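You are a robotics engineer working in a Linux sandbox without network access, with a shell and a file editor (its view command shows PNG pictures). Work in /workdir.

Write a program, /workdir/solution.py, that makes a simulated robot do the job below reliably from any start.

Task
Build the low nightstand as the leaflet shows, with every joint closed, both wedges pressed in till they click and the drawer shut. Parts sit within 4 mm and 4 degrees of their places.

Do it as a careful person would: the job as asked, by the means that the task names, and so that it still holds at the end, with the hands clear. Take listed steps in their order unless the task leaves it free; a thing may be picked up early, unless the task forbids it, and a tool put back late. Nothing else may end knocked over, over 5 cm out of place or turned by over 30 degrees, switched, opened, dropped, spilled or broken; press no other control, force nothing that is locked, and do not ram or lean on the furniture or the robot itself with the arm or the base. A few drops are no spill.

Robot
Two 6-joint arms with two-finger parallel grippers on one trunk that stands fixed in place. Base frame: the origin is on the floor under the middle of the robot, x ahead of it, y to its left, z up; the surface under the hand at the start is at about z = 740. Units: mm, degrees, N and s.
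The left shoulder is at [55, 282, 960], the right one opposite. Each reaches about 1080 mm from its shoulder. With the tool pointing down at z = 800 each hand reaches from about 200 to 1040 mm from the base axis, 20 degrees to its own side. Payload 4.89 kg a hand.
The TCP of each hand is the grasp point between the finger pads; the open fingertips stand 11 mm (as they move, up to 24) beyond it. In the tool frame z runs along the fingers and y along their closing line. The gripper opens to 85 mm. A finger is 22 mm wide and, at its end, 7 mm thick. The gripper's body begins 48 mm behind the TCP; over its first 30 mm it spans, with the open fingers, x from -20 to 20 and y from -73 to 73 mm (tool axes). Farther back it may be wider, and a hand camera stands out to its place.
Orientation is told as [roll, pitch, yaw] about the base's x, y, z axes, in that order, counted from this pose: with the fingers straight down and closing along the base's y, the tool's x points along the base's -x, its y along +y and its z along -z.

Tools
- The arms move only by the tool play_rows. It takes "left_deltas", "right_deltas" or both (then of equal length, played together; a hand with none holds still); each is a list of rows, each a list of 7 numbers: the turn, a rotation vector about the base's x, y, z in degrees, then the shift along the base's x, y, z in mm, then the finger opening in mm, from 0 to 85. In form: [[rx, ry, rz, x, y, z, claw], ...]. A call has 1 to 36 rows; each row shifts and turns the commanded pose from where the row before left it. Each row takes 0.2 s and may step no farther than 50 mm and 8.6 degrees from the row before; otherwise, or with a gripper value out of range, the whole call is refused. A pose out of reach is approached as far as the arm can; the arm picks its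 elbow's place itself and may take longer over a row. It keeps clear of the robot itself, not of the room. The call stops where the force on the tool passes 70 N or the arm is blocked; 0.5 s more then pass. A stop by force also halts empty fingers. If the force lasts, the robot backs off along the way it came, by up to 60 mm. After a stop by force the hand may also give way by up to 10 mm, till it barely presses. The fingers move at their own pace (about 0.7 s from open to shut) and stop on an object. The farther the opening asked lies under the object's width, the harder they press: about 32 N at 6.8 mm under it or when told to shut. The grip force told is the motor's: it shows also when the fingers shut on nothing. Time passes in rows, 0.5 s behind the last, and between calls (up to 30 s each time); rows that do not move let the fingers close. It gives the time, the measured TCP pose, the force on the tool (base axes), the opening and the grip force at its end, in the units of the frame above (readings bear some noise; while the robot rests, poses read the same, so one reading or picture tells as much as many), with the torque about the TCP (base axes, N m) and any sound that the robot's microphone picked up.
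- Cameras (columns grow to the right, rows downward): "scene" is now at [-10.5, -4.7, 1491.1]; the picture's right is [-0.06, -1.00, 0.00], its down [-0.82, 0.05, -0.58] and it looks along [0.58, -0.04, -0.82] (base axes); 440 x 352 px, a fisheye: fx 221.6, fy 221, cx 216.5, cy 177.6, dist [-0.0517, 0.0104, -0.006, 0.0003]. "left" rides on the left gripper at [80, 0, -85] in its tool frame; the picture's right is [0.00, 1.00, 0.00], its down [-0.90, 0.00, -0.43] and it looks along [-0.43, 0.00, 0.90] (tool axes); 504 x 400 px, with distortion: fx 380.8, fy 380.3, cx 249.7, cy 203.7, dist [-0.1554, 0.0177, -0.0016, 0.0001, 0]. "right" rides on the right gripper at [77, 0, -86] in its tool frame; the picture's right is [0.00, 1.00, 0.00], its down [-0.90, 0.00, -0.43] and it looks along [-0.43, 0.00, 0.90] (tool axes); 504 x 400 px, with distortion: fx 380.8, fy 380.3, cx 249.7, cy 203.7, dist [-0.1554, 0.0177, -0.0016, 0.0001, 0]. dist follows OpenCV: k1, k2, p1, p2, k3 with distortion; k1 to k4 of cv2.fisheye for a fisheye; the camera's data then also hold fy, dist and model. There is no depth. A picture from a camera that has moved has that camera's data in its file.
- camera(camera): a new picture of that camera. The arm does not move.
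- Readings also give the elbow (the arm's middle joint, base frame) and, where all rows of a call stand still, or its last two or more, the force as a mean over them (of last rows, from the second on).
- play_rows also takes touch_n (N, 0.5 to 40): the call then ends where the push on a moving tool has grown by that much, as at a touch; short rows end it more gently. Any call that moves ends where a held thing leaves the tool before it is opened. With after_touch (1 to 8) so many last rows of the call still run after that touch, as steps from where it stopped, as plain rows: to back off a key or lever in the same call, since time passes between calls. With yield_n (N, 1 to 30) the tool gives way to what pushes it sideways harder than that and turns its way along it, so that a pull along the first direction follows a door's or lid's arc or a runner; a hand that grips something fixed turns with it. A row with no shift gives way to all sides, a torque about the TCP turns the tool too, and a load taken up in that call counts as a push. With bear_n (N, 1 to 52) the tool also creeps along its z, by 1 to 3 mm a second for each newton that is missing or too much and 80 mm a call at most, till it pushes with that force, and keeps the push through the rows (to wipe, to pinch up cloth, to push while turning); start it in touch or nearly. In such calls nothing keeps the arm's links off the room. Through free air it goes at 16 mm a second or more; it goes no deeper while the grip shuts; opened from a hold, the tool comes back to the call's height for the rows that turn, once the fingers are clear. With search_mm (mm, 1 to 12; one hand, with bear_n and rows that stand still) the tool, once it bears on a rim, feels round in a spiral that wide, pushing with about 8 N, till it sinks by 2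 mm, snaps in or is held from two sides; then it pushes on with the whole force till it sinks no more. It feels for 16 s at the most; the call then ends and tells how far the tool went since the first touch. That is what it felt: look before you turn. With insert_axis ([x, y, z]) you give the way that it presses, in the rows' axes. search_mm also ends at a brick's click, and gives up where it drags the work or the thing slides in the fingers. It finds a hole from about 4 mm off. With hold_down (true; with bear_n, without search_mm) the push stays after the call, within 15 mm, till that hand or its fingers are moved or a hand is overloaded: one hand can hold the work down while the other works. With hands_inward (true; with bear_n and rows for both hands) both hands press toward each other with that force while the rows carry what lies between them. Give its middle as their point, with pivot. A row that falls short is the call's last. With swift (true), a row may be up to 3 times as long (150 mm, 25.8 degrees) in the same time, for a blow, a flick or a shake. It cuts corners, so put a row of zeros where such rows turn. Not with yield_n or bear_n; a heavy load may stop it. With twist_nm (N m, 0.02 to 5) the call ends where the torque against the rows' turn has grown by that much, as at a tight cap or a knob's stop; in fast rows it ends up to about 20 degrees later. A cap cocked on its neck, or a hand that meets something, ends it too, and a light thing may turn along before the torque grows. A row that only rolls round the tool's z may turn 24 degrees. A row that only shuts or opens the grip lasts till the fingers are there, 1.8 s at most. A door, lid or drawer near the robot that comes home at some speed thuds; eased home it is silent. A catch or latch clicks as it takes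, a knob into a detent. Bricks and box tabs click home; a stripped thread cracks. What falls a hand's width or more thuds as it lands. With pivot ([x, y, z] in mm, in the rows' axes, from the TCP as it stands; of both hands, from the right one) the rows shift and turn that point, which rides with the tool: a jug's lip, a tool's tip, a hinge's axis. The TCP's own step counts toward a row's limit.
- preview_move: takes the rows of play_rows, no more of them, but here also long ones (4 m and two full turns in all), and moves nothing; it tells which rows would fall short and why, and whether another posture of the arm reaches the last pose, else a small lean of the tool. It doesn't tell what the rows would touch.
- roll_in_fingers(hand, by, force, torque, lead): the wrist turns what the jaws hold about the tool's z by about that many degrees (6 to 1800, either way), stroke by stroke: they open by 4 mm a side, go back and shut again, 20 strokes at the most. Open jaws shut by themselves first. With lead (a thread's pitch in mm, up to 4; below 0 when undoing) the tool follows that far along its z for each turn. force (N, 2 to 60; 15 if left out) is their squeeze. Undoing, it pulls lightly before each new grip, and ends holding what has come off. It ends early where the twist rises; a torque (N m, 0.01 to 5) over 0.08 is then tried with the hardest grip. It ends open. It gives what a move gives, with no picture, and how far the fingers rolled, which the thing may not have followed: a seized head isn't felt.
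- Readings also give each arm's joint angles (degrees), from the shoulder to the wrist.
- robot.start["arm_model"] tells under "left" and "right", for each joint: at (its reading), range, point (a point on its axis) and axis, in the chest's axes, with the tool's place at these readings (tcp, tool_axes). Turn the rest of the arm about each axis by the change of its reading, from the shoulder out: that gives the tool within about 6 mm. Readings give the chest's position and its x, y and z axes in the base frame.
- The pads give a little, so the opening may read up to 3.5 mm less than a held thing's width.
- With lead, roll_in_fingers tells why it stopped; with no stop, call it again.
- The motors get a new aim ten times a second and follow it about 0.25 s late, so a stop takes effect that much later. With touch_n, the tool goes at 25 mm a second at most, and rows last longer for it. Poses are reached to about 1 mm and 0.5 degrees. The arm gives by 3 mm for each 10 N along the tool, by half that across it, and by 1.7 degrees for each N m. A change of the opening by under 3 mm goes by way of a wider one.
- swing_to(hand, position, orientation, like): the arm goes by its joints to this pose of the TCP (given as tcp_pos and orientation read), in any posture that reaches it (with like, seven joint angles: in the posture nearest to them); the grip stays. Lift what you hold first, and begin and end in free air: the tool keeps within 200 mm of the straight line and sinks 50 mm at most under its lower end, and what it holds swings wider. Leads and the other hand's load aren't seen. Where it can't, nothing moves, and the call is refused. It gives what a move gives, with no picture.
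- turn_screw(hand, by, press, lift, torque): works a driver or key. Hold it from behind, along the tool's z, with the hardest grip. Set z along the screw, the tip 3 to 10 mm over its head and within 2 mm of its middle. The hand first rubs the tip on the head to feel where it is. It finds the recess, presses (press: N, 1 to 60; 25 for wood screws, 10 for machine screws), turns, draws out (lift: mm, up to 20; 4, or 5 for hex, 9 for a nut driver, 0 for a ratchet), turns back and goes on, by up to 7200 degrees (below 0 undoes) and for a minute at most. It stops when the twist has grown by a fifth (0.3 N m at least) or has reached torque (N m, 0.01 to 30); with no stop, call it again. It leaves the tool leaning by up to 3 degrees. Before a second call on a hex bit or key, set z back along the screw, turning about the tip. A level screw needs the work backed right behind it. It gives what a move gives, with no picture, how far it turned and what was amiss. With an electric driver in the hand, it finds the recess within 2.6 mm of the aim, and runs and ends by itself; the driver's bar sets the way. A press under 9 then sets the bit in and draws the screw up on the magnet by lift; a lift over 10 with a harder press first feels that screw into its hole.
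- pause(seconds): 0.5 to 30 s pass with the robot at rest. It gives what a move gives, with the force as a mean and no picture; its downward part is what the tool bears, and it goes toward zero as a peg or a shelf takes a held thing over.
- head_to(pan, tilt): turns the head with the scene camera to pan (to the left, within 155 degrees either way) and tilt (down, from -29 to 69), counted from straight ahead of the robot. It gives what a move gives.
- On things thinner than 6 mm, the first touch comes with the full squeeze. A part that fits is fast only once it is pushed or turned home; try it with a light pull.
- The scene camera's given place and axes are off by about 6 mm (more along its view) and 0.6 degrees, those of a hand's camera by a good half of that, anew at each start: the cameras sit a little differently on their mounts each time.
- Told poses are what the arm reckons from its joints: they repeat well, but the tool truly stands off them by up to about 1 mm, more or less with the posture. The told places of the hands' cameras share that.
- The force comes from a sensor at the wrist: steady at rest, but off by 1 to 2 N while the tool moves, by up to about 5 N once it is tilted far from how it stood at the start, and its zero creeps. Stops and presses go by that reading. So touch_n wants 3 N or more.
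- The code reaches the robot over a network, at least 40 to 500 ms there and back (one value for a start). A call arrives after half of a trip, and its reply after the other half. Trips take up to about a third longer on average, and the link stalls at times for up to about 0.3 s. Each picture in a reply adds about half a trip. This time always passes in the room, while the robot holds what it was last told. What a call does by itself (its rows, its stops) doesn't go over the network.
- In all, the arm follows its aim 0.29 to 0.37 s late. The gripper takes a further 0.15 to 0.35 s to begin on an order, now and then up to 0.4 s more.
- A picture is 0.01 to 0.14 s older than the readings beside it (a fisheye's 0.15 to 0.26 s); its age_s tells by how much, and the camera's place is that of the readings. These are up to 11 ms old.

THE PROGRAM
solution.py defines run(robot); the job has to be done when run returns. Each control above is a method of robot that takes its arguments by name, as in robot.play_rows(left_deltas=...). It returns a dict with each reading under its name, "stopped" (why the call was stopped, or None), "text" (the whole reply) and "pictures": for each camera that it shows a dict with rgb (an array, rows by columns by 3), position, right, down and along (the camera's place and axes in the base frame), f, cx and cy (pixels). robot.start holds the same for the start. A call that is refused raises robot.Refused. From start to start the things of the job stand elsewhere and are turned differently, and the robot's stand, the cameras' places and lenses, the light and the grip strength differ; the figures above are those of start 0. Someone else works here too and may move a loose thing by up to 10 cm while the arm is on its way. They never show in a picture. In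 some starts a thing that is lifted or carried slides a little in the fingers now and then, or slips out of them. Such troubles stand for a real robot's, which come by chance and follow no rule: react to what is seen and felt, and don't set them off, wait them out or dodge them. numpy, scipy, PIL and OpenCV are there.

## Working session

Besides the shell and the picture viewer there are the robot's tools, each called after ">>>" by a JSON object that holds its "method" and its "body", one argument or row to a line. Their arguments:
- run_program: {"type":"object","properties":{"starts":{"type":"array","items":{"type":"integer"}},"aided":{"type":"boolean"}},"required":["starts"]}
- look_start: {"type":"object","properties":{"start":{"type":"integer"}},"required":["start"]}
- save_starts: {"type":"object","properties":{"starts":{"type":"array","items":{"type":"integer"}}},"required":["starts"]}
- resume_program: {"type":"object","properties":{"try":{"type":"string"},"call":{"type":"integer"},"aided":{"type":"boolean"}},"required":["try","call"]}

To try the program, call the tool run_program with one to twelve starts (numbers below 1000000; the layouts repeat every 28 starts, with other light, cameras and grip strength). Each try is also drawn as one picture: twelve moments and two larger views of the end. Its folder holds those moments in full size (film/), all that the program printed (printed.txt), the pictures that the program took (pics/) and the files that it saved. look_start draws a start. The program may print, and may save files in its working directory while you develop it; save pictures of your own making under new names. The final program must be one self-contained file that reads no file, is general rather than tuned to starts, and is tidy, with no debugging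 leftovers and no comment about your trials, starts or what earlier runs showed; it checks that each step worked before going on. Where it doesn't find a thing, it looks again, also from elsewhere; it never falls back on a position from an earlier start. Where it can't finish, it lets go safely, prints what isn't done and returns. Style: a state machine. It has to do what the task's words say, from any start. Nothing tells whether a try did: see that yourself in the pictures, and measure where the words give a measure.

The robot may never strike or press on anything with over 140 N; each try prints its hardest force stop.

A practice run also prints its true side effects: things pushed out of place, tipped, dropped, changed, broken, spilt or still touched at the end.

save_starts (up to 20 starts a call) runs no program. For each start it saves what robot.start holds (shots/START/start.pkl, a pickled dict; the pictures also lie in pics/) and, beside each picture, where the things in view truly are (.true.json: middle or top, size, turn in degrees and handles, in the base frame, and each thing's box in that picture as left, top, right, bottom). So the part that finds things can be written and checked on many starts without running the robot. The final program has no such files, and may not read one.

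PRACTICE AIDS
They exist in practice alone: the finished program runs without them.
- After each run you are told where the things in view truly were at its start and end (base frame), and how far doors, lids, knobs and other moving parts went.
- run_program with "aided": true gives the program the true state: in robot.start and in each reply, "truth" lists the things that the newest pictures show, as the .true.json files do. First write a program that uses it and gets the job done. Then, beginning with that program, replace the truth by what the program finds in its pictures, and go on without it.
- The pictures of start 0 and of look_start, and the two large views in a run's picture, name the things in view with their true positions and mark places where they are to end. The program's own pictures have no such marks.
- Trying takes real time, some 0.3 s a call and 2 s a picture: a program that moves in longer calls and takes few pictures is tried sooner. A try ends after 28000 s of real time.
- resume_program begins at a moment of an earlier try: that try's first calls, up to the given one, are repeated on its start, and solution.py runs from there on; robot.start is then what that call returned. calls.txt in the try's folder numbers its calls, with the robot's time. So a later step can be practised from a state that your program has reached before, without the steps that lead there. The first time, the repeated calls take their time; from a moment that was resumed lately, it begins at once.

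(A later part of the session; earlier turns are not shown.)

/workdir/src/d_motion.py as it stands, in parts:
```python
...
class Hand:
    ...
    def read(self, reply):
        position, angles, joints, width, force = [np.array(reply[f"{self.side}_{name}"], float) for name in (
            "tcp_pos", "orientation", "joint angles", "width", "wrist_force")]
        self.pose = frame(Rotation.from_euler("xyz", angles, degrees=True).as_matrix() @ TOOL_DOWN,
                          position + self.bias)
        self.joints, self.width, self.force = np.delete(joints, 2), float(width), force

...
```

```bash
cd /workdir; cat > /tmp/pj.py <<'E'
import re,glob,numpy as np
for f in sorted(glob.glob('/workdir/runs/03[789]*/log.txt')):
    L=open(f).read().split('\n')
    i=0
    while i<len(L):
        m=re.match(r'## \d+ JOIN (left|right) post',L[i])
        if m:
            j=i+1
            while j<len(L) and not L[j].startswith('##'): j+=1
            B=L[i:j]
            P=[]
            for l in B:
                mm=re.search(r"\{'touch_n': (\d+)\} ([LR])x\d+ d=\[[^\]]*\] c=\d+ -> \[([^\]]*)\] \[([^\]]*)\]",l)
                if mm: P.append((int(mm[1]),mm[2],np.array(eval(mm[3])),eval(mm[4])))
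            pr=[p for p in P if p[0]==4]
            mt=[re.search(r'mine-true (\[[^\]]*\])',l)[1] for l in B if re.match(r'\s+ALL (post|base)',l) and 'mine-true' in l][:2]
            if pr:
                k=max(n for n,p in enumerate(P) if p[0]==4)
                last=P[k+1] if k+1<len(P) else P[k]
                print(f.split('/')[3],m[1],pr[0][1],len(pr),'succ-first',(pr[-1][2]-pr[0][2])[:2].round(1),'deep-first',(last[2]-pr[0][2])[:2].round(1),'ori',pr[0][3],mt)
            i=j
        else: i+=1
E
python /tmp/pj.py
```

```text
038_start15 right R 1 succ-first [0. 0.] deep-first [-0.2  0.2] ori (-0.3, -45.1, 1.1) ['[1.6, -1.1, 0.8]', '[0.2, -0.1, 0.0]']
038_start15 left R 2 succ-first [ 1.1 -0.8] deep-first [ 1.2 -1.1] ori (-0.3, -59.3, -24.4) ['[2.4, -1.5, 0.4]', '[1.2, 0.2, 0.0]']
038_start16 right R 2 succ-first [ 1.3 -1. ] deep-first [ 1.  -1.1] ori (0.3, -45.0, -4.1) ['[0.4, 1.6, 1.3]', '[-0.1, 1.0, 0.0]']
038_start16 left R 8 succ-first [ 0.8 -2.8] deep-first [ 0.5 -2.6] ori (-0.4, -60.2, -24.2) ['[2.4, 0.6, -0.5]', '[1.2, 3.1, -0.0]']
038_start17 right R 1 succ-first [0. 0.] deep-first [ 0.3 -0.1] ori (0.2, -45.4, -1.4) ['[0.8, -1.6, 0.3]', '[0.3, 0.1, 0.0]']
038_start17 left R 1 succ-first [0. 0.] deep-first [ 0.  -0.2] ori (0.4, -60.4, -25.1) ['[1.3, -2.7, 0.9]', '[0.2, -1.3, 0.0]']
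038_start18 right R 5 succ-first [ 0.1 -0.2] deep-first [ 0.1 -0.6] ori (0.2, -45.4, -3.8) ['[2.2, 0.4, 0.3]', '[1.4, 2.5, 0.0]']
038_start18 left R 2 succ-first [ 1.1 -1. ] deep-first [ 0.5 -1.2] ori (0.1, -59.0, -24.0) ['[2.1, 0.8, 0.2]', '[1.5, 1.6, 0.0]']
038_start19 right R 8 succ-first [ 1.6 -1.4] deep-first [ 1.6 -1.2] ori (0.0, -44.8, -2.8) ['[0.7, 0.8, 0.7]', '[0.1, 2.1, 0.0]']
038_start19 left R 17 succ-first [ 0.9 -1.9] deep-first [ 0.6 -1.8] ori (0.0, -59.9, -23.5) ['[1.3, -0.3, 0.7]', '[0.4, 1.7, -0.0]']
038_start30 right R 1 succ-first [0. 0.] deep-first [-0.7  0.2] ori (0.3, -44.4, 10.0) ['[1.0, 0.7, 0.3]', '[0.3, 0.9, 0.0]']
038_start30 left R 2 succ-first [ 1.2 -1.2] deep-first [ 1.  -1.3] ori (-0.2, -60.1, -24.9) ['[1.8, -0.6, 0.5]', '[0.8, 1.2, -0.0]']
038_start31 right R 20 succ-first [ 2.2 -1.3] deep-first [ 1.9 -1.4] ori (0.2, -45.2, 4.7) ['[1.5, -1.1, 0.5]', '[-0.6, 1.2, 0.0]']
038_start31 left R 2 succ-first [ 1.2 -2.1] deep-first [ 0.9 -2.1] ori (0.1, -59.7, -24.3) ['[2.2, -0.9, -0.4]', '[0.4, 1.3, -0.0]']
038_start33 right R 1 succ-first [0. 0.] deep-first [0.3 0.1] ori (0.1, -45.1, -4.4) ['[0.9, -0.4, 1.2]', '[0.5, 0.8, 0.0]']
038_start33 left R 2 succ-first [1.4 0.1] deep-first [1.4 0.1] ori (0.1, -60.5, -24.2) ['[1.2, -1.1, 0.5]', '[0.4, 0.8, 0.0]']
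038_start36 right R 5 succ-first [ 1.5 -1.5] deep-first [ 1.3 -1.3] ori (0.3, -60.5, 4.1) ['[1.3, 0.3, -0.0]', '[-0.1, 0.8, 0.0]']
038_start36 left R 1 succ-first [0. 0.] deep-first [-0.3  0. ] ori (0.1, -64.6, -23.3) ['[1.5, -1.0, 0.3]', '[0.5, -1.1, -0.0]']
038_start37 right R 1 succ-first [0. 0.] deep-first [ 0.4 -0.5] ori (0.1, -45.2, -1.2) ['[2.1, -0.0, 0.2]', '[0.5, 1.3, 0.0]']
038_start37 left R 8 succ-first [ 1.3 -2.4] deep-first [ 1.3 -2.3] ori (-0.1, -59.9, -24.3) ['[1.9, -0.3, -0.2]', '[1.4, 1.2, 0.0]']
038_start39 right R 1 succ-first [0. 0.] deep-first [0.1 0.1] ori (0.1, -45.3, 3.0) ['[0.7, -0.5, 0.9]', '[0.6, 0.9, 0.0]']
038_start39 left R 8 succ-first [ 0.5 -1.7] deep-first [ 0.3 -1.2] ori (1.7, -60.0, -26.2) ['[1.2, -0.9, 0.9]', '[0.3, 0.8, -0.0]']
038_start42 right R 1 succ-first [0. 0.] deep-first [-0.3 -0.1] ori (0.4, -45.2, -0.6) ['[0.4, -0.4, 1.1]', '[-0.4, -0.1, 0.0]']
038_start42 left R 1 succ-first [0. 0.] deep-first [ 0.5 -0.1] ori (0.4, -58.8, -25.1) ['[0.4, -1.0, 1.0]', '[0.2, -0.2, 0.0]']
039_start0 right R 2 succ-first [ 1.8 -1.1] deep-first [ 1.5 -1.3] ori (0.6, -45.1, 3.8) ['[1.0, -1.0, 0.8]', '[-0.3, 0.1, 0.0]']
039_start0 left R 1 succ-first [0. 0.] deep-first [0.6 0.6] ori (0.6, -44.9, -25.0) ['[0.7, -1.9, 1.1]', '[0.1, -1.0, 0.0]']
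039_start1 right R 8 succ-first [ 2.  -1.6] deep-first [ 2.3 -1.4] ori (-0.2, -60.4, 1.4) ['[2.6, -0.6, 0.7]', '[0.2, -0.0, 0.0]']
039_start1 left R 26 succ-first [ 1.1 -0.9] deep-first [ 1.2 -1.2] ori (0.5, -60.2, -25.0) ['[2.7, -1.2, 0.8]', '[0.8, 0.7, 0.0]']
039_start10 right R 1 succ-first [0. 0.] deep-first [ 0.1 -0.1] ori (0.2, -44.9, -4.8) ['[1.4, 0.5, 1.2]', '[-0.2, 0.6, 0.0]']
039_start10 left R 8 succ-first [ 1.1 -2.2] deep-first [ 0.8 -2. ] ori (1.5, -75.0, -26.5) ['[2.0, -0.2, 0.3]', '[1.6, 0.9, -0.0]']
039_start11 right R 1 succ-first [0. 0.] deep-first [-0.1 -0.1] ori (0.0, -44.9, 2.9) ['[0.9, 0.9, 0.6]', '[0.2, 1.3, 0.0]']
039_start11 left R 23 succ-first [ 0.9 -0.1] deep-first [ 0.6 -0.6] ori (0.8, -59.7, -24.9) ['[0.6, -0.0, -0.3]', '[-0.0, 1.0, 0.0]']
039_start2 right R 1 succ-first [0. 0.] deep-first [-0.3 -0.3] ori (-1.4, -74.7, 11.1) ['[1.1, -1.0, 0.6]', '[0.0, 0.0, 0.0]']
039_start2 left R 5 succ-first [ 0.6 -1.2] deep-first [ 1.  -1.3] ori (0.0, -61.3, -25.8) ['[0.7, -1.0, -0.1]', '[-0.2, 0.3, -0.0]']
039_start3 right R 8 succ-first [ 2.4 -1.5] deep-first [ 2.  -1.5] ori (1.1, -44.9, 3.9) ['[1.2, -1.2, 0.1]', '[0.2, 0.7, 0.0]']
039_start3 left R 17 succ-first [ 0.2 -0.2] deep-first [ 0.2 -0.5] ori (0.6, -60.6, -26.2) ['[1.1, -1.5, -0.1]', '[-0.4, 0.1, -0.0]']
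039_start4 right R 1 succ-first [0. 0.] deep-first [0.3 0.1] ori (0.1, -45.3, 3.6) ['[1.3, -0.6, 0.5]', '[0.0, -0.2, 0.0]']
039_start4 left R 1 succ-first [0. 0.] deep-first [0.7 0. ] ori (0.4, -44.6, -24.5) ['[1.1, -0.8, 0.6]', '[0.9, -0.6, 0.0]']
039_start5 right R 1 succ-first [0. 0.] deep-first [-0.4  0.2] ori (0.5, -45.4, -4.6) ['[1.5, 0.2, 1.3]', '[1.0, 0.5, 0.0]']
039_start5 left R 8 succ-first [ 0.8 -1.6] deep-first [ 0.5 -1.9] ori (-1.0, -60.4, -23.1) ['[2.5, -0.8, 0.4]', '[1.4, 0.7, 0.0]']
039_start7 right R 8 succ-first [ 1.2 -1.6] deep-first [ 1.7 -1.9] ori (-0.6, -45.0, -2.2) ['[1.9, -1.5, 0.4]', '[1.1, -0.3, 0.0]']
039_start8 right R 1 succ-first [0. 0.] deep-first [0.2 0. ] ori (-0.6, -45.1, 4.7) ['[0.9, -0.1, 0.8]', '[0.8, 1.1, 0.0]']
039_start8 left R 27 succ-first [-2.4  1.4] deep-first [ 0.9 -1.8] ori (-0.4, -59.8, -24.0) ['[2.5, -0.1, 0.5]', '[1.0, 1.1, 0.0]']
039_start8 left R 2 succ-first [ 1.1 -0.7] deep-first [ 0.8 -0.5] ori (-0.1, -59.7, -24.0) ['[2.0, -0.4, 0.3]', '[1.3, 1.4, 0.0]']
039_start9 right R 1 succ-first [0. 0.] deep-first [-0.1  0.1] ori (-0.5, -44.9, -0.8) ['[-0.0, 0.3, 0.5]', '[-0.4, 1.2, 0.0]']
039_start9 left R 1 succ-first [0. 0.] deep-first [0.3 0.2] ori (0.4, -44.3, -24.2) ['[-0.7, -1.1, 0.8]', '[-0.7, -0.1, -0.0]']
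```

```bash
cd /workdir; cat > /tmp/pj2.py <<'E'
import re,glob,numpy as np,collections
R=collections.defaultdict(list)
for f in sorted(glob.glob('/workdir/runs/03[789]*/log.txt')):
    L=open(f).read().split('\n')
    i=0
    while i<len(L):
        m=re.match(r'## \d+ JOIN (.*) t=',L[i])
        if m:
            j=i+1
            while j<len(L) and not L[j].startswith('##'): j+=1
            B=L[i:j]
            P=[]
            for l in B:
                mm=re.search(r"\{'touch_n': (\d+)\} ([LR])x\d+ d=\[[^\]]*\] c=\d+ -> \[([^\]]*)\] \[([^\]]*)\]",l)
                if mm: P.append((int(mm[1]),mm[2],np.array(eval(mm[3])),eval(mm[4])))
            pr=[p for p in P if p[0]==4]
            R[m[1]].append((len(pr), (pr[-1][2]-pr[0][2]).round(1).tolist() if len(pr)>1 else '', f.split('/')[3] if len(pr)>1 else ''))
            i=j
        else: i+=1
for k,v in R.items():
    print(k,[a[0] for a in v]); 
    if 'post' not in k: print('    ',[a for a in v if a[0]>1])
E
python /tmp/pj2.py; sed -n 200,304p src/j_joints.py
```

```text
right post [1, 2, 1, 5, 8, 1, 20, 1, 5, 1, 1, 1, 2, 8, 1, 1, 1, 8, 1, 1, 0, 8, 1, 1]
left post [2, 8, 1, 2, 17, 2, 2, 2, 1, 8, 8, 1, 1, 26, 8, 23, 5, 17, 1, 8, 0, 27, 2, 1]
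lowest back board [1, 1, 1, 1, 1, 1, 1, 1, 1, 0, 0, 1, 1, 1, 1, 1, 1, 1, 1, 1, 1, 0, 1, 1, 1]
     []
middle back board [1, 1, 1, 1, 1, 1, 1, 1, 1, 1, 1, 1, 1, 1, 1, 1, 1, 1, 0, 1, 1]
     []
top back board [1, 1, 1, 1, 1, 1, 1, 1, 1, 1, 1, 1, 1, 1, 1, 1, 1, 1, 1]
     []
left side arm [1, 5, 1, 15, 6, 15, 5, 1, 1, 1, 1, 4, 0, 9, 1, 1, 1, 5]
     [(5, [-1.5, -0.7, -4.5], '038_start16'), (15, [-1.1, -1.3, -2.6], '038_start18'), (6, [1.4, -1.7, -2.3], '038_start19'), (15, [0.5, -2.3, -0.2], '038_start30'), (5, [0.1, -1.7, -1.8], '038_start31'), (4, [2.2, -0.6, -3.6], '039_start1'), (9, [2.6, 0.8, -6.0], '039_start11'), (5, [-1.2, -0.8, -1.5], '039_start9')]
right side arm [1, 1, 1, 1, 1, 1, 1, 1, 1, 1, 1, 1, 1, 1, 1, 0, 2, 1]
     [(2, [-0.2, -0.9, -6.0], '039_start8')]
left wedge [2, 1, 1, 1, 4, 1, 1, 1, 1, 1, 1, 4, 0, 1]
     [(2, [1.5, -1.3, -6.1], '038_start15'), (4, [0.8, 0.6, -6.6], '038_start19'), (4, [2.3, 0.0, -7.9], '039_start3')]
right wedge [1, 1, 1, 1, 1, 1, 1, 1, 1, 1, 1, 0, 1]
     []
top panel [1, 1, 1, 1, 1, 1, 5, 1, 1, 3, 1, 0]
     [(5, [-1.0, 2.2, -1.0], '038_start31'), (3, [-1.9, -1.0, -2.5], '038_start42')]
drawer [2, 2, 2, 2, 2, 2, 2, 2, 2, 2, 0]
     [(2, [15.2, -156.3, -5.1], '038_start15'), (2, [15.3, -156.3, -4.1], '038_start16'), (2, [17.1, -155.8, -6.2], '038_start17'), (2, [12.0, -155.8, -4.2], '038_start18'), (2, [12.4, -157.2, -4.4], '038_start19'), (2, [8.8, -155.8, -5.8], '038_start30'), (2, [11.8, -156.4, -6.3], '038_start31'), (2, [15.8, -156.7, -3.5], '038_start33'), (2, [15.6, -155.9, -1.3], '038_start37'), (2, [16.4, -156.2, -5.7], '038_start42')]
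        self.depth = mates[0].seat[2, 3] + POST.solids[0, 2, 1] - seat[2, 3]
        self.way, self.entry = [(0, 0, 4), (0, 0, self.depth / 2), (0, 0, self.depth + 38)], (0, 0, self.depth + 32)

    def leaning(self, lean, dip, aside=0, rise=0, tilt=0):
        """The board as it leans on one rim of the grooves and dips into them, or so far aside and above that and tilted."""
        side = np.sign(lean)
        return (self.aim((0, aside, self.depth - 1 + rise)) @ spin(X, tilt)
                @ shift(x=4.4 * side) @ spin(Y, lean) @ shift(-4 * side, 0, -dip))

    def threaded(self, lean):
        """The leaning board's poses on its way down between the posts' tenons, one end ahead of the other."""
        return [self.leaning(lean, self.dip, *stage) for stage in self.threading]

    def passages(self):
        *inside, above = super().passages()[0]
        return [[*inside, *self.threaded(lean)[::-3], above] for lean in self.leans]

    def enter(self, hand, part):
        """Leans the board, so that its lower edge is a wedge that the grooves centre, and stands it up in them."""
        hand.other.park()
        space = Space(hand.arm, self.bench.solids([part]), part.clamped)

        def ease(lean):
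            joints, slack = hand.arm.joints(hand.tool_for(np.array([part.pose, *self.threaded(lean)])))
            return min(slack.min() + 1, space.clearance(joints, 12).min(), 100 - np.ptp(joints, axis=0).max())

        lean = max(self.leans, key=ease)
        if ease(lean) < -1:
            raise NoWay(f"the {hand.side} hand cannot lean the {part.name}")
        _, *between, last = map(hand.tool_for, self.threaded(lean))
        turning = [hand.tool_for(self.leaning(share * lean, self.dip, *self.threading[0])) for share in np.linspace(0.1, 1, 10)]
        if hand.follow(turning, 15, touch_n=8) or hand.follow(between, 4, touch_n=8):
            return False
        hand.line(last, 1.3, touch_n=4)
        high = (part.pose - self.leaning(lean, self.dip))[2, 3]
        if high > 6:
            return False
        rising = [self.leaning(share * lean, np.interp(share, (0, 0.3, 1), (12, 5, self.dip)), 0, high)
                  @ shift(x=np.sign(lean) * np.interp(share, (0, 0.25, 0.8, 1), (0, 2.5, 2.5, 0)))
                  for share in np.linspace(0.95, 0.001, 20)]
        return not hand.follow([hand.tool_for(pose) for pose in rising], 8, touch_n=14)


class ArmJoint(Joint):
    way, entry, tips = [(0, 0, 0), (0, 0, 34), (-12, 0, 40)], (0, 0, 32), [(0, 0, 0)]
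    button = (-24, 0, 28)

    def __init__(self, bench, name, shape, post):
        super().__init__(bench, name, shift(*post.seat[:3, 3] + POST.solids[0, 2, 1] * Z), [post])
        self.shape = shape


class WedgeJoint(Joint):
    shape, turns = WEDGE, [np.eye(4), spin(Z, 180)]
    way, entry, tips = [(0, 0, 4), (0, 0, 30)], (0, 0, 18.5), [(0, 0, 0)]
    pushes, drop, button, press_force = (6,), 7, (0, 0, 34), 40

    def make(self, hand):
        self.clicks_before = self.bench.clicks
        super().make(hand)

    def guides(self):
        arm = self.mates[0]
        return {arm.part: SEATED, arm.mates[0].part: SEATED}

    def is_home(self):
        """It has clicked, or it is at its depth and gives no further."""
        return self.bench.clicks > self.clicks_before or self.presses > 1 and self.short(self.part) < 1.2


class PanelJoint(Joint):
    shape, tips = PANEL, [(0, -122.5, 0), (0, 122.5, 0)]
    turns = [np.eye(4), spin(Z, 180), shift(z=14) @ spin(X, 180), shift(z=14) @ spin(Y, 180)]
    way, entry = [(0, 0, 0), (0, 0, 45)], (0, 0, 32)
    play, pushes, drop, button = (2.5, 1.5, 4), (5,), 6, (0, 0, 14)
    probes = [(0, 2, 0), (0, -2, 0), (3, 0, 0), (-3, 0, 0)]


class DrawerJoint(Joint):
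    shape, tips, inward = DRAWER, [(195, -112.8, 0), (195, 112.8, 0)], X
    way, entry = [(-30, 0, 0), (-130, 0, 4), (-220, 0, 5)], (-203, 0, 5)
    play, pushes, drop, button = (5, 2, 3), (10,), 10, (-18, 0, 35)
    leeway, lead, probes = (8, 3, 3, 2, 2, 2), 20, [(0, 0, 3), (0, 2, 0), (0, -2, 0), (0, 0, -3)]

    def insert(self, hand, part):
        if not super().insert(hand, part):
            return False
        hand.line(moved(hand.pose, -9 * Z), 2, touch_n=4)
        return True

    def push_home(self, hand, length):
        self.advance(hand, max(length - 20, 1), 4, 12)
        self.advance(hand, 22, 1.3, 7)


def leaflet(bench):
    """The joints in the order in which they are to be made."""
    posts = [PostJoint(bench, "right post", shift(110, -133, 38)),
             PostJoint(bench, "left post", shift(110, 133, 38) @ spin(Z, 180))]
    boards = [BoardJoint(bench, f"{name} back board", shift(110, 0, 38 + 90 * level), posts)
              for level, name in enumerate(("lowest", "middle", "top"))]
    arms = [ArmJoint(bench, "left side arm", LEFT_ARM, posts[1]), ArmJoint(bench, "right side arm", RIGHT_ARM, posts[0])]
    wedges = [WedgeJoint(bench, f"{side} wedge", shift(z=13.6) @ arm.seat, [arm]) for side, arm in zip(("left", "right"), arms)]
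    return [*posts, *boards, *arms, *wedges, PanelJoint(bench, "top panel", shift(11.5, 0, 308), arms),
            DrawerJoint(bench, "drawer", shift(-106, 0, 235), arms)]
```

```bash
cd /workdir; cp -r src bak/src_10; sed -n 20,95p src/c_vision.py; awk 'length>124 {print FILENAME": "FNR": "$0}' src/*.py; cat src/z_machine.py
```

```text
class View:
    """A picture, the lens that took it and where that stood."""

    def __init__(self, picture, hand=None):
        axes = np.column_stack([picture["right"], picture["down"], picture["along"]])
        self.told = frame(Rotation.from_matrix(axes).as_matrix(), picture["position"])
        self.hand, self.own_error = hand, np.zeros(6)
        self.spread = ONLOOKER_SPREAD if hand and hand.other.load else VIEW_SPREAD
        self.pose = self.told @ small_move(hand.mount_error) if hand else self.told
        self.focal = np.array([picture["f"], picture.get("fy", picture["f"])])
        self.centre = np.array([picture["cx"], picture["cy"]])
        self.dist = np.array(picture["dist"], float)
        self.fisheye = picture.get("model") == "fisheye"
        self.rgb = np.asarray(picture["rgb"])
        self.size = np.array(self.rgb.shape[1::-1])
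        logs = np.log(cv2.GaussianBlur(self.rgb.astype(np.float32), (0, 0), 0.6) + 40)
        self.tones = np.dstack([logs.mean(2), 1.2 * (logs[..., 0] - logs[..., 2]),
                                1.2 * (logs[..., 1] - logs.mean(2))]).astype(np.float32)
        self.screens, self.maps = [], {}

    def from_pose(self, pose):
        """The same lens standing elsewhere."""
        view = copy.copy(self)
        view.pose = pose
        return view

    def correct(self, own_error):
        self.own_error = own_error.copy()
        self.pose = self.told @ small_move(self.hand.mount_error) @ small_move(own_error)

    def settled(self):
        """The view with its place taken as nearly certain."""
        view = copy.copy(self)
        view.told = self.pose @ inv(small_move(self.hand.mount_error))
        view.own_error, view.spread = np.zeros(6), VIEW_SPREAD / 2
        return view

    def project(self, points):
        """Pixels of points in the base frame, and which of them fall in the picture."""
        q = (points - self.pose[:3, 3]) @ self.pose[:3, :3]
        depth = np.maximum(q[..., 2], 1e-3)
        x, y = q[..., 0] / depth, q[..., 1] / depth
        r2 = x * x + y * y
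        if self.fisheye:
            r = np.sqrt(r2) + 1e-9
            angle = np.arctan(r)
            scale = angle * np.polyval([*self.dist[::-1], 1], angle * angle) / r
            flat, fair = np.stack([x * scale, y * scale], -1), r2 < 6
        else:
            k1, k2, p1, p2, k3 = self.dist
            fair, r2 = r2 < 1.3, np.minimum(r2, 1.3)
            scale = 1 + r2 * (k1 + r2 * (k2 + r2 * k3))
            flat = np.stack([x * scale + 2 * p1 * x * y + p2 * (r2 + 2 * x * x),
                             y * scale + 2 * p2 * x * y + p1 * (r2 + 2 * y * y)], -1)
        pixels = flat * self.focal + self.centre
        return pixels, fair & (q[..., 2] > 20) & (pixels > 3).all(-1) & (pixels < self.size - 4).all(-1)

    def sees(self, points, things):
        """Which points are in the picture and not behind a hand or one of the (shape, pose) things."""
        seen = self.project(points)[1]
        for shape, pose in itertools.chain(things, self.screens):
            if seen.any():
                back = inv(pose)
                seen[seen] = ~shape.hides(place(back, self.pose[:3, 3]), place(back, points[seen]))
        return seen

    def across(self, points, directions):
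        """Pixels of edge points, the edges' normals in the picture, and which edges show their length."""
        pixels = self.project(points)[0]
        along = self.project(points + directions)[0] - pixels
        length = norm(along, axis=-1) + 1e-9
        head_on = length * norm(points - self.pose[:3, 3], axis=-1) / self.focal[0] < 0.3
        return pixels, np.stack([-along[..., 1], along[..., 0]], -1) / length[..., None], ~head_on

src/b_parts.py: 22:              [(-70, 70, y - 4.5, y + 4.5, 6, 27) for y in (-75, -25, 25)] + [(-70, 70, PANEL_SLOT - 7.5, PANEL_SLOT + 7.5, 6, 27)])
src/c_vision.py: 207:     return normal[:-6, :-6] - normal[:-6, -6:] @ np.linalg.solve(normal[-6:, -6:] + np.diag(view.spread ** -2), normal[-6:, :-6])
src/c_vision.py: 331:         return Fit(count * (share - 0.5) - thing.strayed(before) / 25, thing.pose, [view.own_error for view in views], count, share)
src/d_motion.py: 78:         tools = [frame(turn(Z * share * around) @ tool[:3, :3], tool[:3, 3]) for tool, (share,), around in zip(tools, shares, rounds)]
src/d_motion.py: 104:         for spread, toll, power in ((70, 30, 1.3), (140, 2000, 1), (220, 30, 1.9), (300, 2000, 1), (140, 30, 2.5), (220, 30, 3)):
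src/d_motion.py: 124:                         way = way[:next(i for i, at in enumerate(way) if i == len(way) - 2 or passable(corners[-1], nodes[at])) + 1]
src/f_finding.py: 54:     choices = [(hand, tool) for hand in hands if not hand.load for tool in vantages(hand, question.points.mean(0), distances)]
src/f_finding.py: 97:             refit([view.settled() for view in views], thing, spreads[thing], bench.things, [thing.pose @ inv(thing.local) @ before[thing]])
src/f_finding.py: 117:     grid = np.array([(middle[0] + x * reach, middle[1] + y * reach, TABLE_Z) for x in (-0.7, 0, 0.7) for y in (-0.7, 0, 0.7)])
src/f_finding.py: 210:     return any(recognise(views, thing, others, zone, ways_to_lie(thing, others, zone), ALL_YAWS, FAIRLY_SHOWN) for zone in zones)
src/f_finding.py: 272:     shown = np.array([looked_up(view, cv2.dilate(cv2.blur(walnut_map(view), (3, 3)), np.ones((3, 3))), grid) for view in views])
src/f_finding.py: 334:     return thing.shape is not WEDGE and recognise(views, thing, others, zone, [(pose[:3, :3], lowest)], SOME_YAWS, FAIRLY_SHOWN)
src/h_planning.py: 47:         rolls = [[hand.arm.joints(end @ self.grasps.poses)[0][:, 5] for hand in self.bench.hands] for end in (self.part.pose, pose)]
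src/h_planning.py: 74:         rests = np.array([shape.lying(rotation, np.zeros(3)) for rotation, steadiness in shape.rests if steadiness > (9 if shape is WEDGE else 14)])
src/h_planning.py: 84:         rotations = (turn(np.outer(random.uniform(0, 90, count), Z)) @ turn(np.outer(random.choice([0, 0, 30, 45], count), Y))
src/h_planning.py: 214:             row[live] += np.where((gaps < 3) | (slack < 3), np.inf, ((12 - gaps) / 6 + (25 - slack).clip(0) / 8) / len(stages))
src/h_planning.py: 237:     return [by for by in shifts if (centroid + by)[0] > brink - 1 and TABLE.low[1] + 65 < (centroid + by)[1] < TABLE.high[1] - 65]
src/h_planning.py: 324:     fixed = Solids.joined([Solids.of(thing.shape, thing.pose) for thing in bench.things if thing.shape in (RACK, WEDGE_BLOCK)])
src/h_planning.py: 327:         return np.array([shift(x, y, TABLE_Z) @ spin(Z, angle) for x, y, angle in [ends[0], *inner.reshape(-1, 3), ends[1]]])
src/h_planning.py: 334:         return np.concatenate([torques * np.sqrt(lengths) / 1500, lengths / 30, (22 - gaps) / 4, np.clip(overhangs, 0, None) / 3])
src/i_handling.py: 57:     gaps = Solids.of(part.shape, np.array([moved(part.pose, rise * Z) for rise in rises])).clearance(hand.bench.solids([part]), 4)
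src/j_joints.py: 118:             hand.glide(moved(hand.pose, min(self.short(part, self.entry), 0) * self.bench.base.pose[:3, :3] @ self.inward), 6)
src/j_joints.py: 230:         turning = [hand.tool_for(self.leaning(share * lean, self.dip, *self.threading[0])) for share in np.linspace(0.1, 1, 10)]
src/j_joints.py: 302:     wedges = [WedgeJoint(bench, f"{side} wedge", shift(z=13.6) @ arm.seat, [arm]) for side, arm in zip(("left", "right"), arms)]
src/z_machine.py: 6: State = enum.Enum("State", "SURVEY CHOOSE PLAN SLIDE PICK_UP SET_DOWN HAND_OVER JOIN CHECK PRESS TOW RECOVER FIND LEAVE END")


# ---------------------------------------------------------------------------
# The state machine
# ---------------------------------------------------------------------------
State = enum.Enum("State", "SURVEY CHOOSE PLAN SLIDE PICK_UP SET_DOWN HAND_OVER JOIN CHECK PRESS TOW RECOVER FIND LEAVE END")
MOST_TROUBLES, MOST_STATES = 14, 120   # for one joint
MOST_FAILURES = {State.SURVEY: 4, State.FIND: 3, State.PLAN: 5}


class Builder:
    """Each state has a method of its name, which does its work and gives the next state."""

    def __init__(self, robot):
        self.bench = Bench(robot)
        self.joints = leaflet(self.bench)
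        self.state, self.troubles, self.states = State.SURVEY, [], 0
        self.joint = self.part = self.path = self.step = self.grasps = None
        self.missing = {}   # things to be looked for, and how far from where they were

    def advance(self):
        self.states += 1
        failures = collections.Counter(state for state, _ in self.troubles)
        if (len(self.troubles) > MOST_TROUBLES or self.states > MOST_STATES
                or any(failures[state] > most for state, most in MOST_FAILURES.items())):
            self.state = State.LEAVE
        try:
            self.state = getattr(self, self.state.name.lower())()
        except Trouble as trouble:
            print(f"{self.state.name}: {trouble}")
            self.troubles.append((self.state, trouble))
            self.state = State.RECOVER

    def survey(self):
        survey(self.bench)
        return State.CHOOSE

    def choose(self):
        """Settles what is next: a joint, or the towing of the base, or a part that is in the way of that."""
        bench, open_joints = self.bench, [joint for joint in self.joints if not joint.closed]
        if not open_joints:
            return State.LEAVE
        self.joint, self.path, bench.attempt = open_joints[0], None, None
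        if self.joint.part:
            return State.CHECK
        held = [hand.load for hand in bench.hands if hand.load]
        post, sites = self.joints[0].part, [POST_SITE] * (not self.joints[1].closed) + [SITE]
        if post and off_site(post, sites[0]) > (2 if self.joints[2].closed and len(self.troubles) < 4 else 1):
            legs = [towing_path(bench, post, start, site) for start, site in zip([bench.base.pose, *sites], sites)]
            ways = {part: legs[0] if part.shape is POST else sum(legs, []) for part in bench.loose()}
            self.path, parts = legs[0], held or [part for part in ways if is_in_the_way(part, ways[part])]
            if not parts:
                return State.TOW
            self.part = min(parts, key=lambda part: part.middle[0])
            self.path = ways[self.part]
        elif held:
            self.part, self.path = held[0], None if held[0].shape is self.joint.shape else [bench.base.pose]
        elif self.part not in bench.loose(self.joint.shape):
            self.part = min(bench.loose(self.joint.shape), key=lambda part: abs(part.middle[1]))
        self.joint = next(joint for joint in open_joints if joint.shape is self.part.shape)
        return State.PLAN

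    def plan(self):
        """Settles the next thing to do with the part."""
        bench, part, joint = self.bench, self.part, self.joint
        transfer = Clearing(bench, part, self.path) if self.path else Transfer(bench, part)
        self.grasps, self.step = transfer.grasps, None
        if not transfer.held:
            if self.path and part.shape is not POST:
                self.step = best_slide(bench, part, transfer.slide_cost)
            elif joint is self.joints[0] and joint.costs(transfer, transfer.any).min() > 4:
                self.step = best_slide(bench, bench.base, functools.partial(cost_with_base_slid, transfer, joint))
            if not self.step and not np.isfinite(transfer.present()).any():
                cost_of = Transfer(bench, part).slide_cost
                self.step = best_slide(bench, part, cost_of) or best_drag(bench, part, cost_of)
            if self.step:
                return State.SLIDE
        costs = None if self.path else joint.costs(transfer, transfer.any)
        self.step = transfer.aside(joint) if self.path else transfer.first_step(costs.min(0))
        if self.step is None:
            raise Trouble(f"there is no way to get the {part.name} to its place")
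        if not transfer.held:
            return State.PICK_UP
        if self.step.station is None:
            part.local = part.local @ inv(joint.turns[costs[:, self.step.hold[0], -1].argmin()])
            return State.JOIN
        return State.SET_DOWN if self.step.taken is None else State.HAND_OVER

    def slide(self):
        slide(*self.step)
        return State.CHOOSE

    def pick_up(self):
        side, grasp = self.step.hold
        pick_up(self.bench.hands[side], self.part, self.grasps.poses[grasp], self.grasps.widths[grasp])
        return State.PLAN

    def set_down(self):
        set_down(self.part.carrier, self.step.station)
        return State.CHOOSE

    def hand_over(self):
        grasp = self.step.taken
        hand_over(self.part.carrier, self.step.station, self.grasps.poses[grasp], self.grasps.widths[grasp])
        return State.PLAN

    def join(self):
        self.joint.make(self.part.carrier)
        return State.CHECK

    def check(self):
        joint = self.joint
        joint.inspect()
        if joint.in_line(joint.part, 6.5):
            if joint.is_home():
                joint.closed, self.troubles, self.states, self.bench.failed = True, [], 0, []
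                return State.CHOOSE
            if joint.presses < 3:
                return State.PRESS
        self.reopen(joint.part)
        raise Trouble(f"the {joint.name} does not sit as it should")

    def reopen(self, part):
        """Takes a part for loose again."""
        for joint in self.joints:
            if joint.part is part:
                joint.part, joint.closed = None, False
        part.pass_to(None)

    def press(self):
        self.joint.press()
        return State.CHECK

    def tow(self):
        tow(self.bench, self.joints[0].part, self.path)
        return State.CHOOSE

    def recover(self):
        """Gets the hands clear, and notes what has to be looked for or done in another way."""
        bench, (state, trouble) = self.bench, self.troubles[-1]
        if isinstance(trouble, Slipped):
            if state is State.JOIN and self.joint.in_line(trouble.thing, 8):
                trouble.thing.pass_to(bench.base)
                self.joint.receive(trouble.thing)
            else:
                self.missing[trouble.thing] = 200
        elif state is State.FIND:
            self.missing = {thing: reach + 25 for thing, reach in self.missing.items()}
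        elif isinstance(trouble, Lost):
            thing = trouble.thing
            if thing is self.joint.part and any(getattr(earlier, "thing", None) is thing and then is State.CHECK
                                                for then, earlier in self.troubles[:-1]):
                self.reopen(thing)
            self.missing[bench.base if thing.carrier is bench.base else thing] = 120
        elif state is State.PLAN:
            self.missing = {bench.base: 120, self.part: 120}
        elif state in (State.PICK_UP, State.SLIDE, State.HAND_OVER) and not isinstance(trouble, NoWay):
            self.missing[self.part] = 120
        if bench.attempt and not isinstance(trouble, Slipped):
            bench.failed.append(bench.attempt)
        for hand in bench.hands:
            hand.retreat()
        return State.SURVEY if state is State.SURVEY else State.FIND

    def find(self):
        if not self.missing:
            return State.CHOOSE
        thing, reach = next(iter(self.missing.items()))
        if isinstance(thing.carrier, Hand):
            del self.missing[thing]
            find_in_hand(thing.carrier)
            return State.FIND
        before = thing.pose
        find_again(self.bench, thing, reach)
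        if thing.strayed(before) > 15:
            self.bench.failed = []
        del self.missing[thing]
        return State.FIND

    def leave(self):
        """Lets go of what is still held, takes the hands away and tells what is not done."""
        for hand in self.bench.hands:
            for action in (lay_aside, lower_and_let_go, Hand.park):
                try:
                    action(hand)
                except Trouble as trouble:
                    print(f"LEAVE: {trouble}")
        undone = [joint.name for joint in self.joints if not joint.closed]
        print("Not done: " + ", ".join(undone) if undone else "The nightstand is built.")
        return State.END


def run(robot):
    builder = Builder(robot)
    while builder.state is not State.END:
        builder.advance()
```

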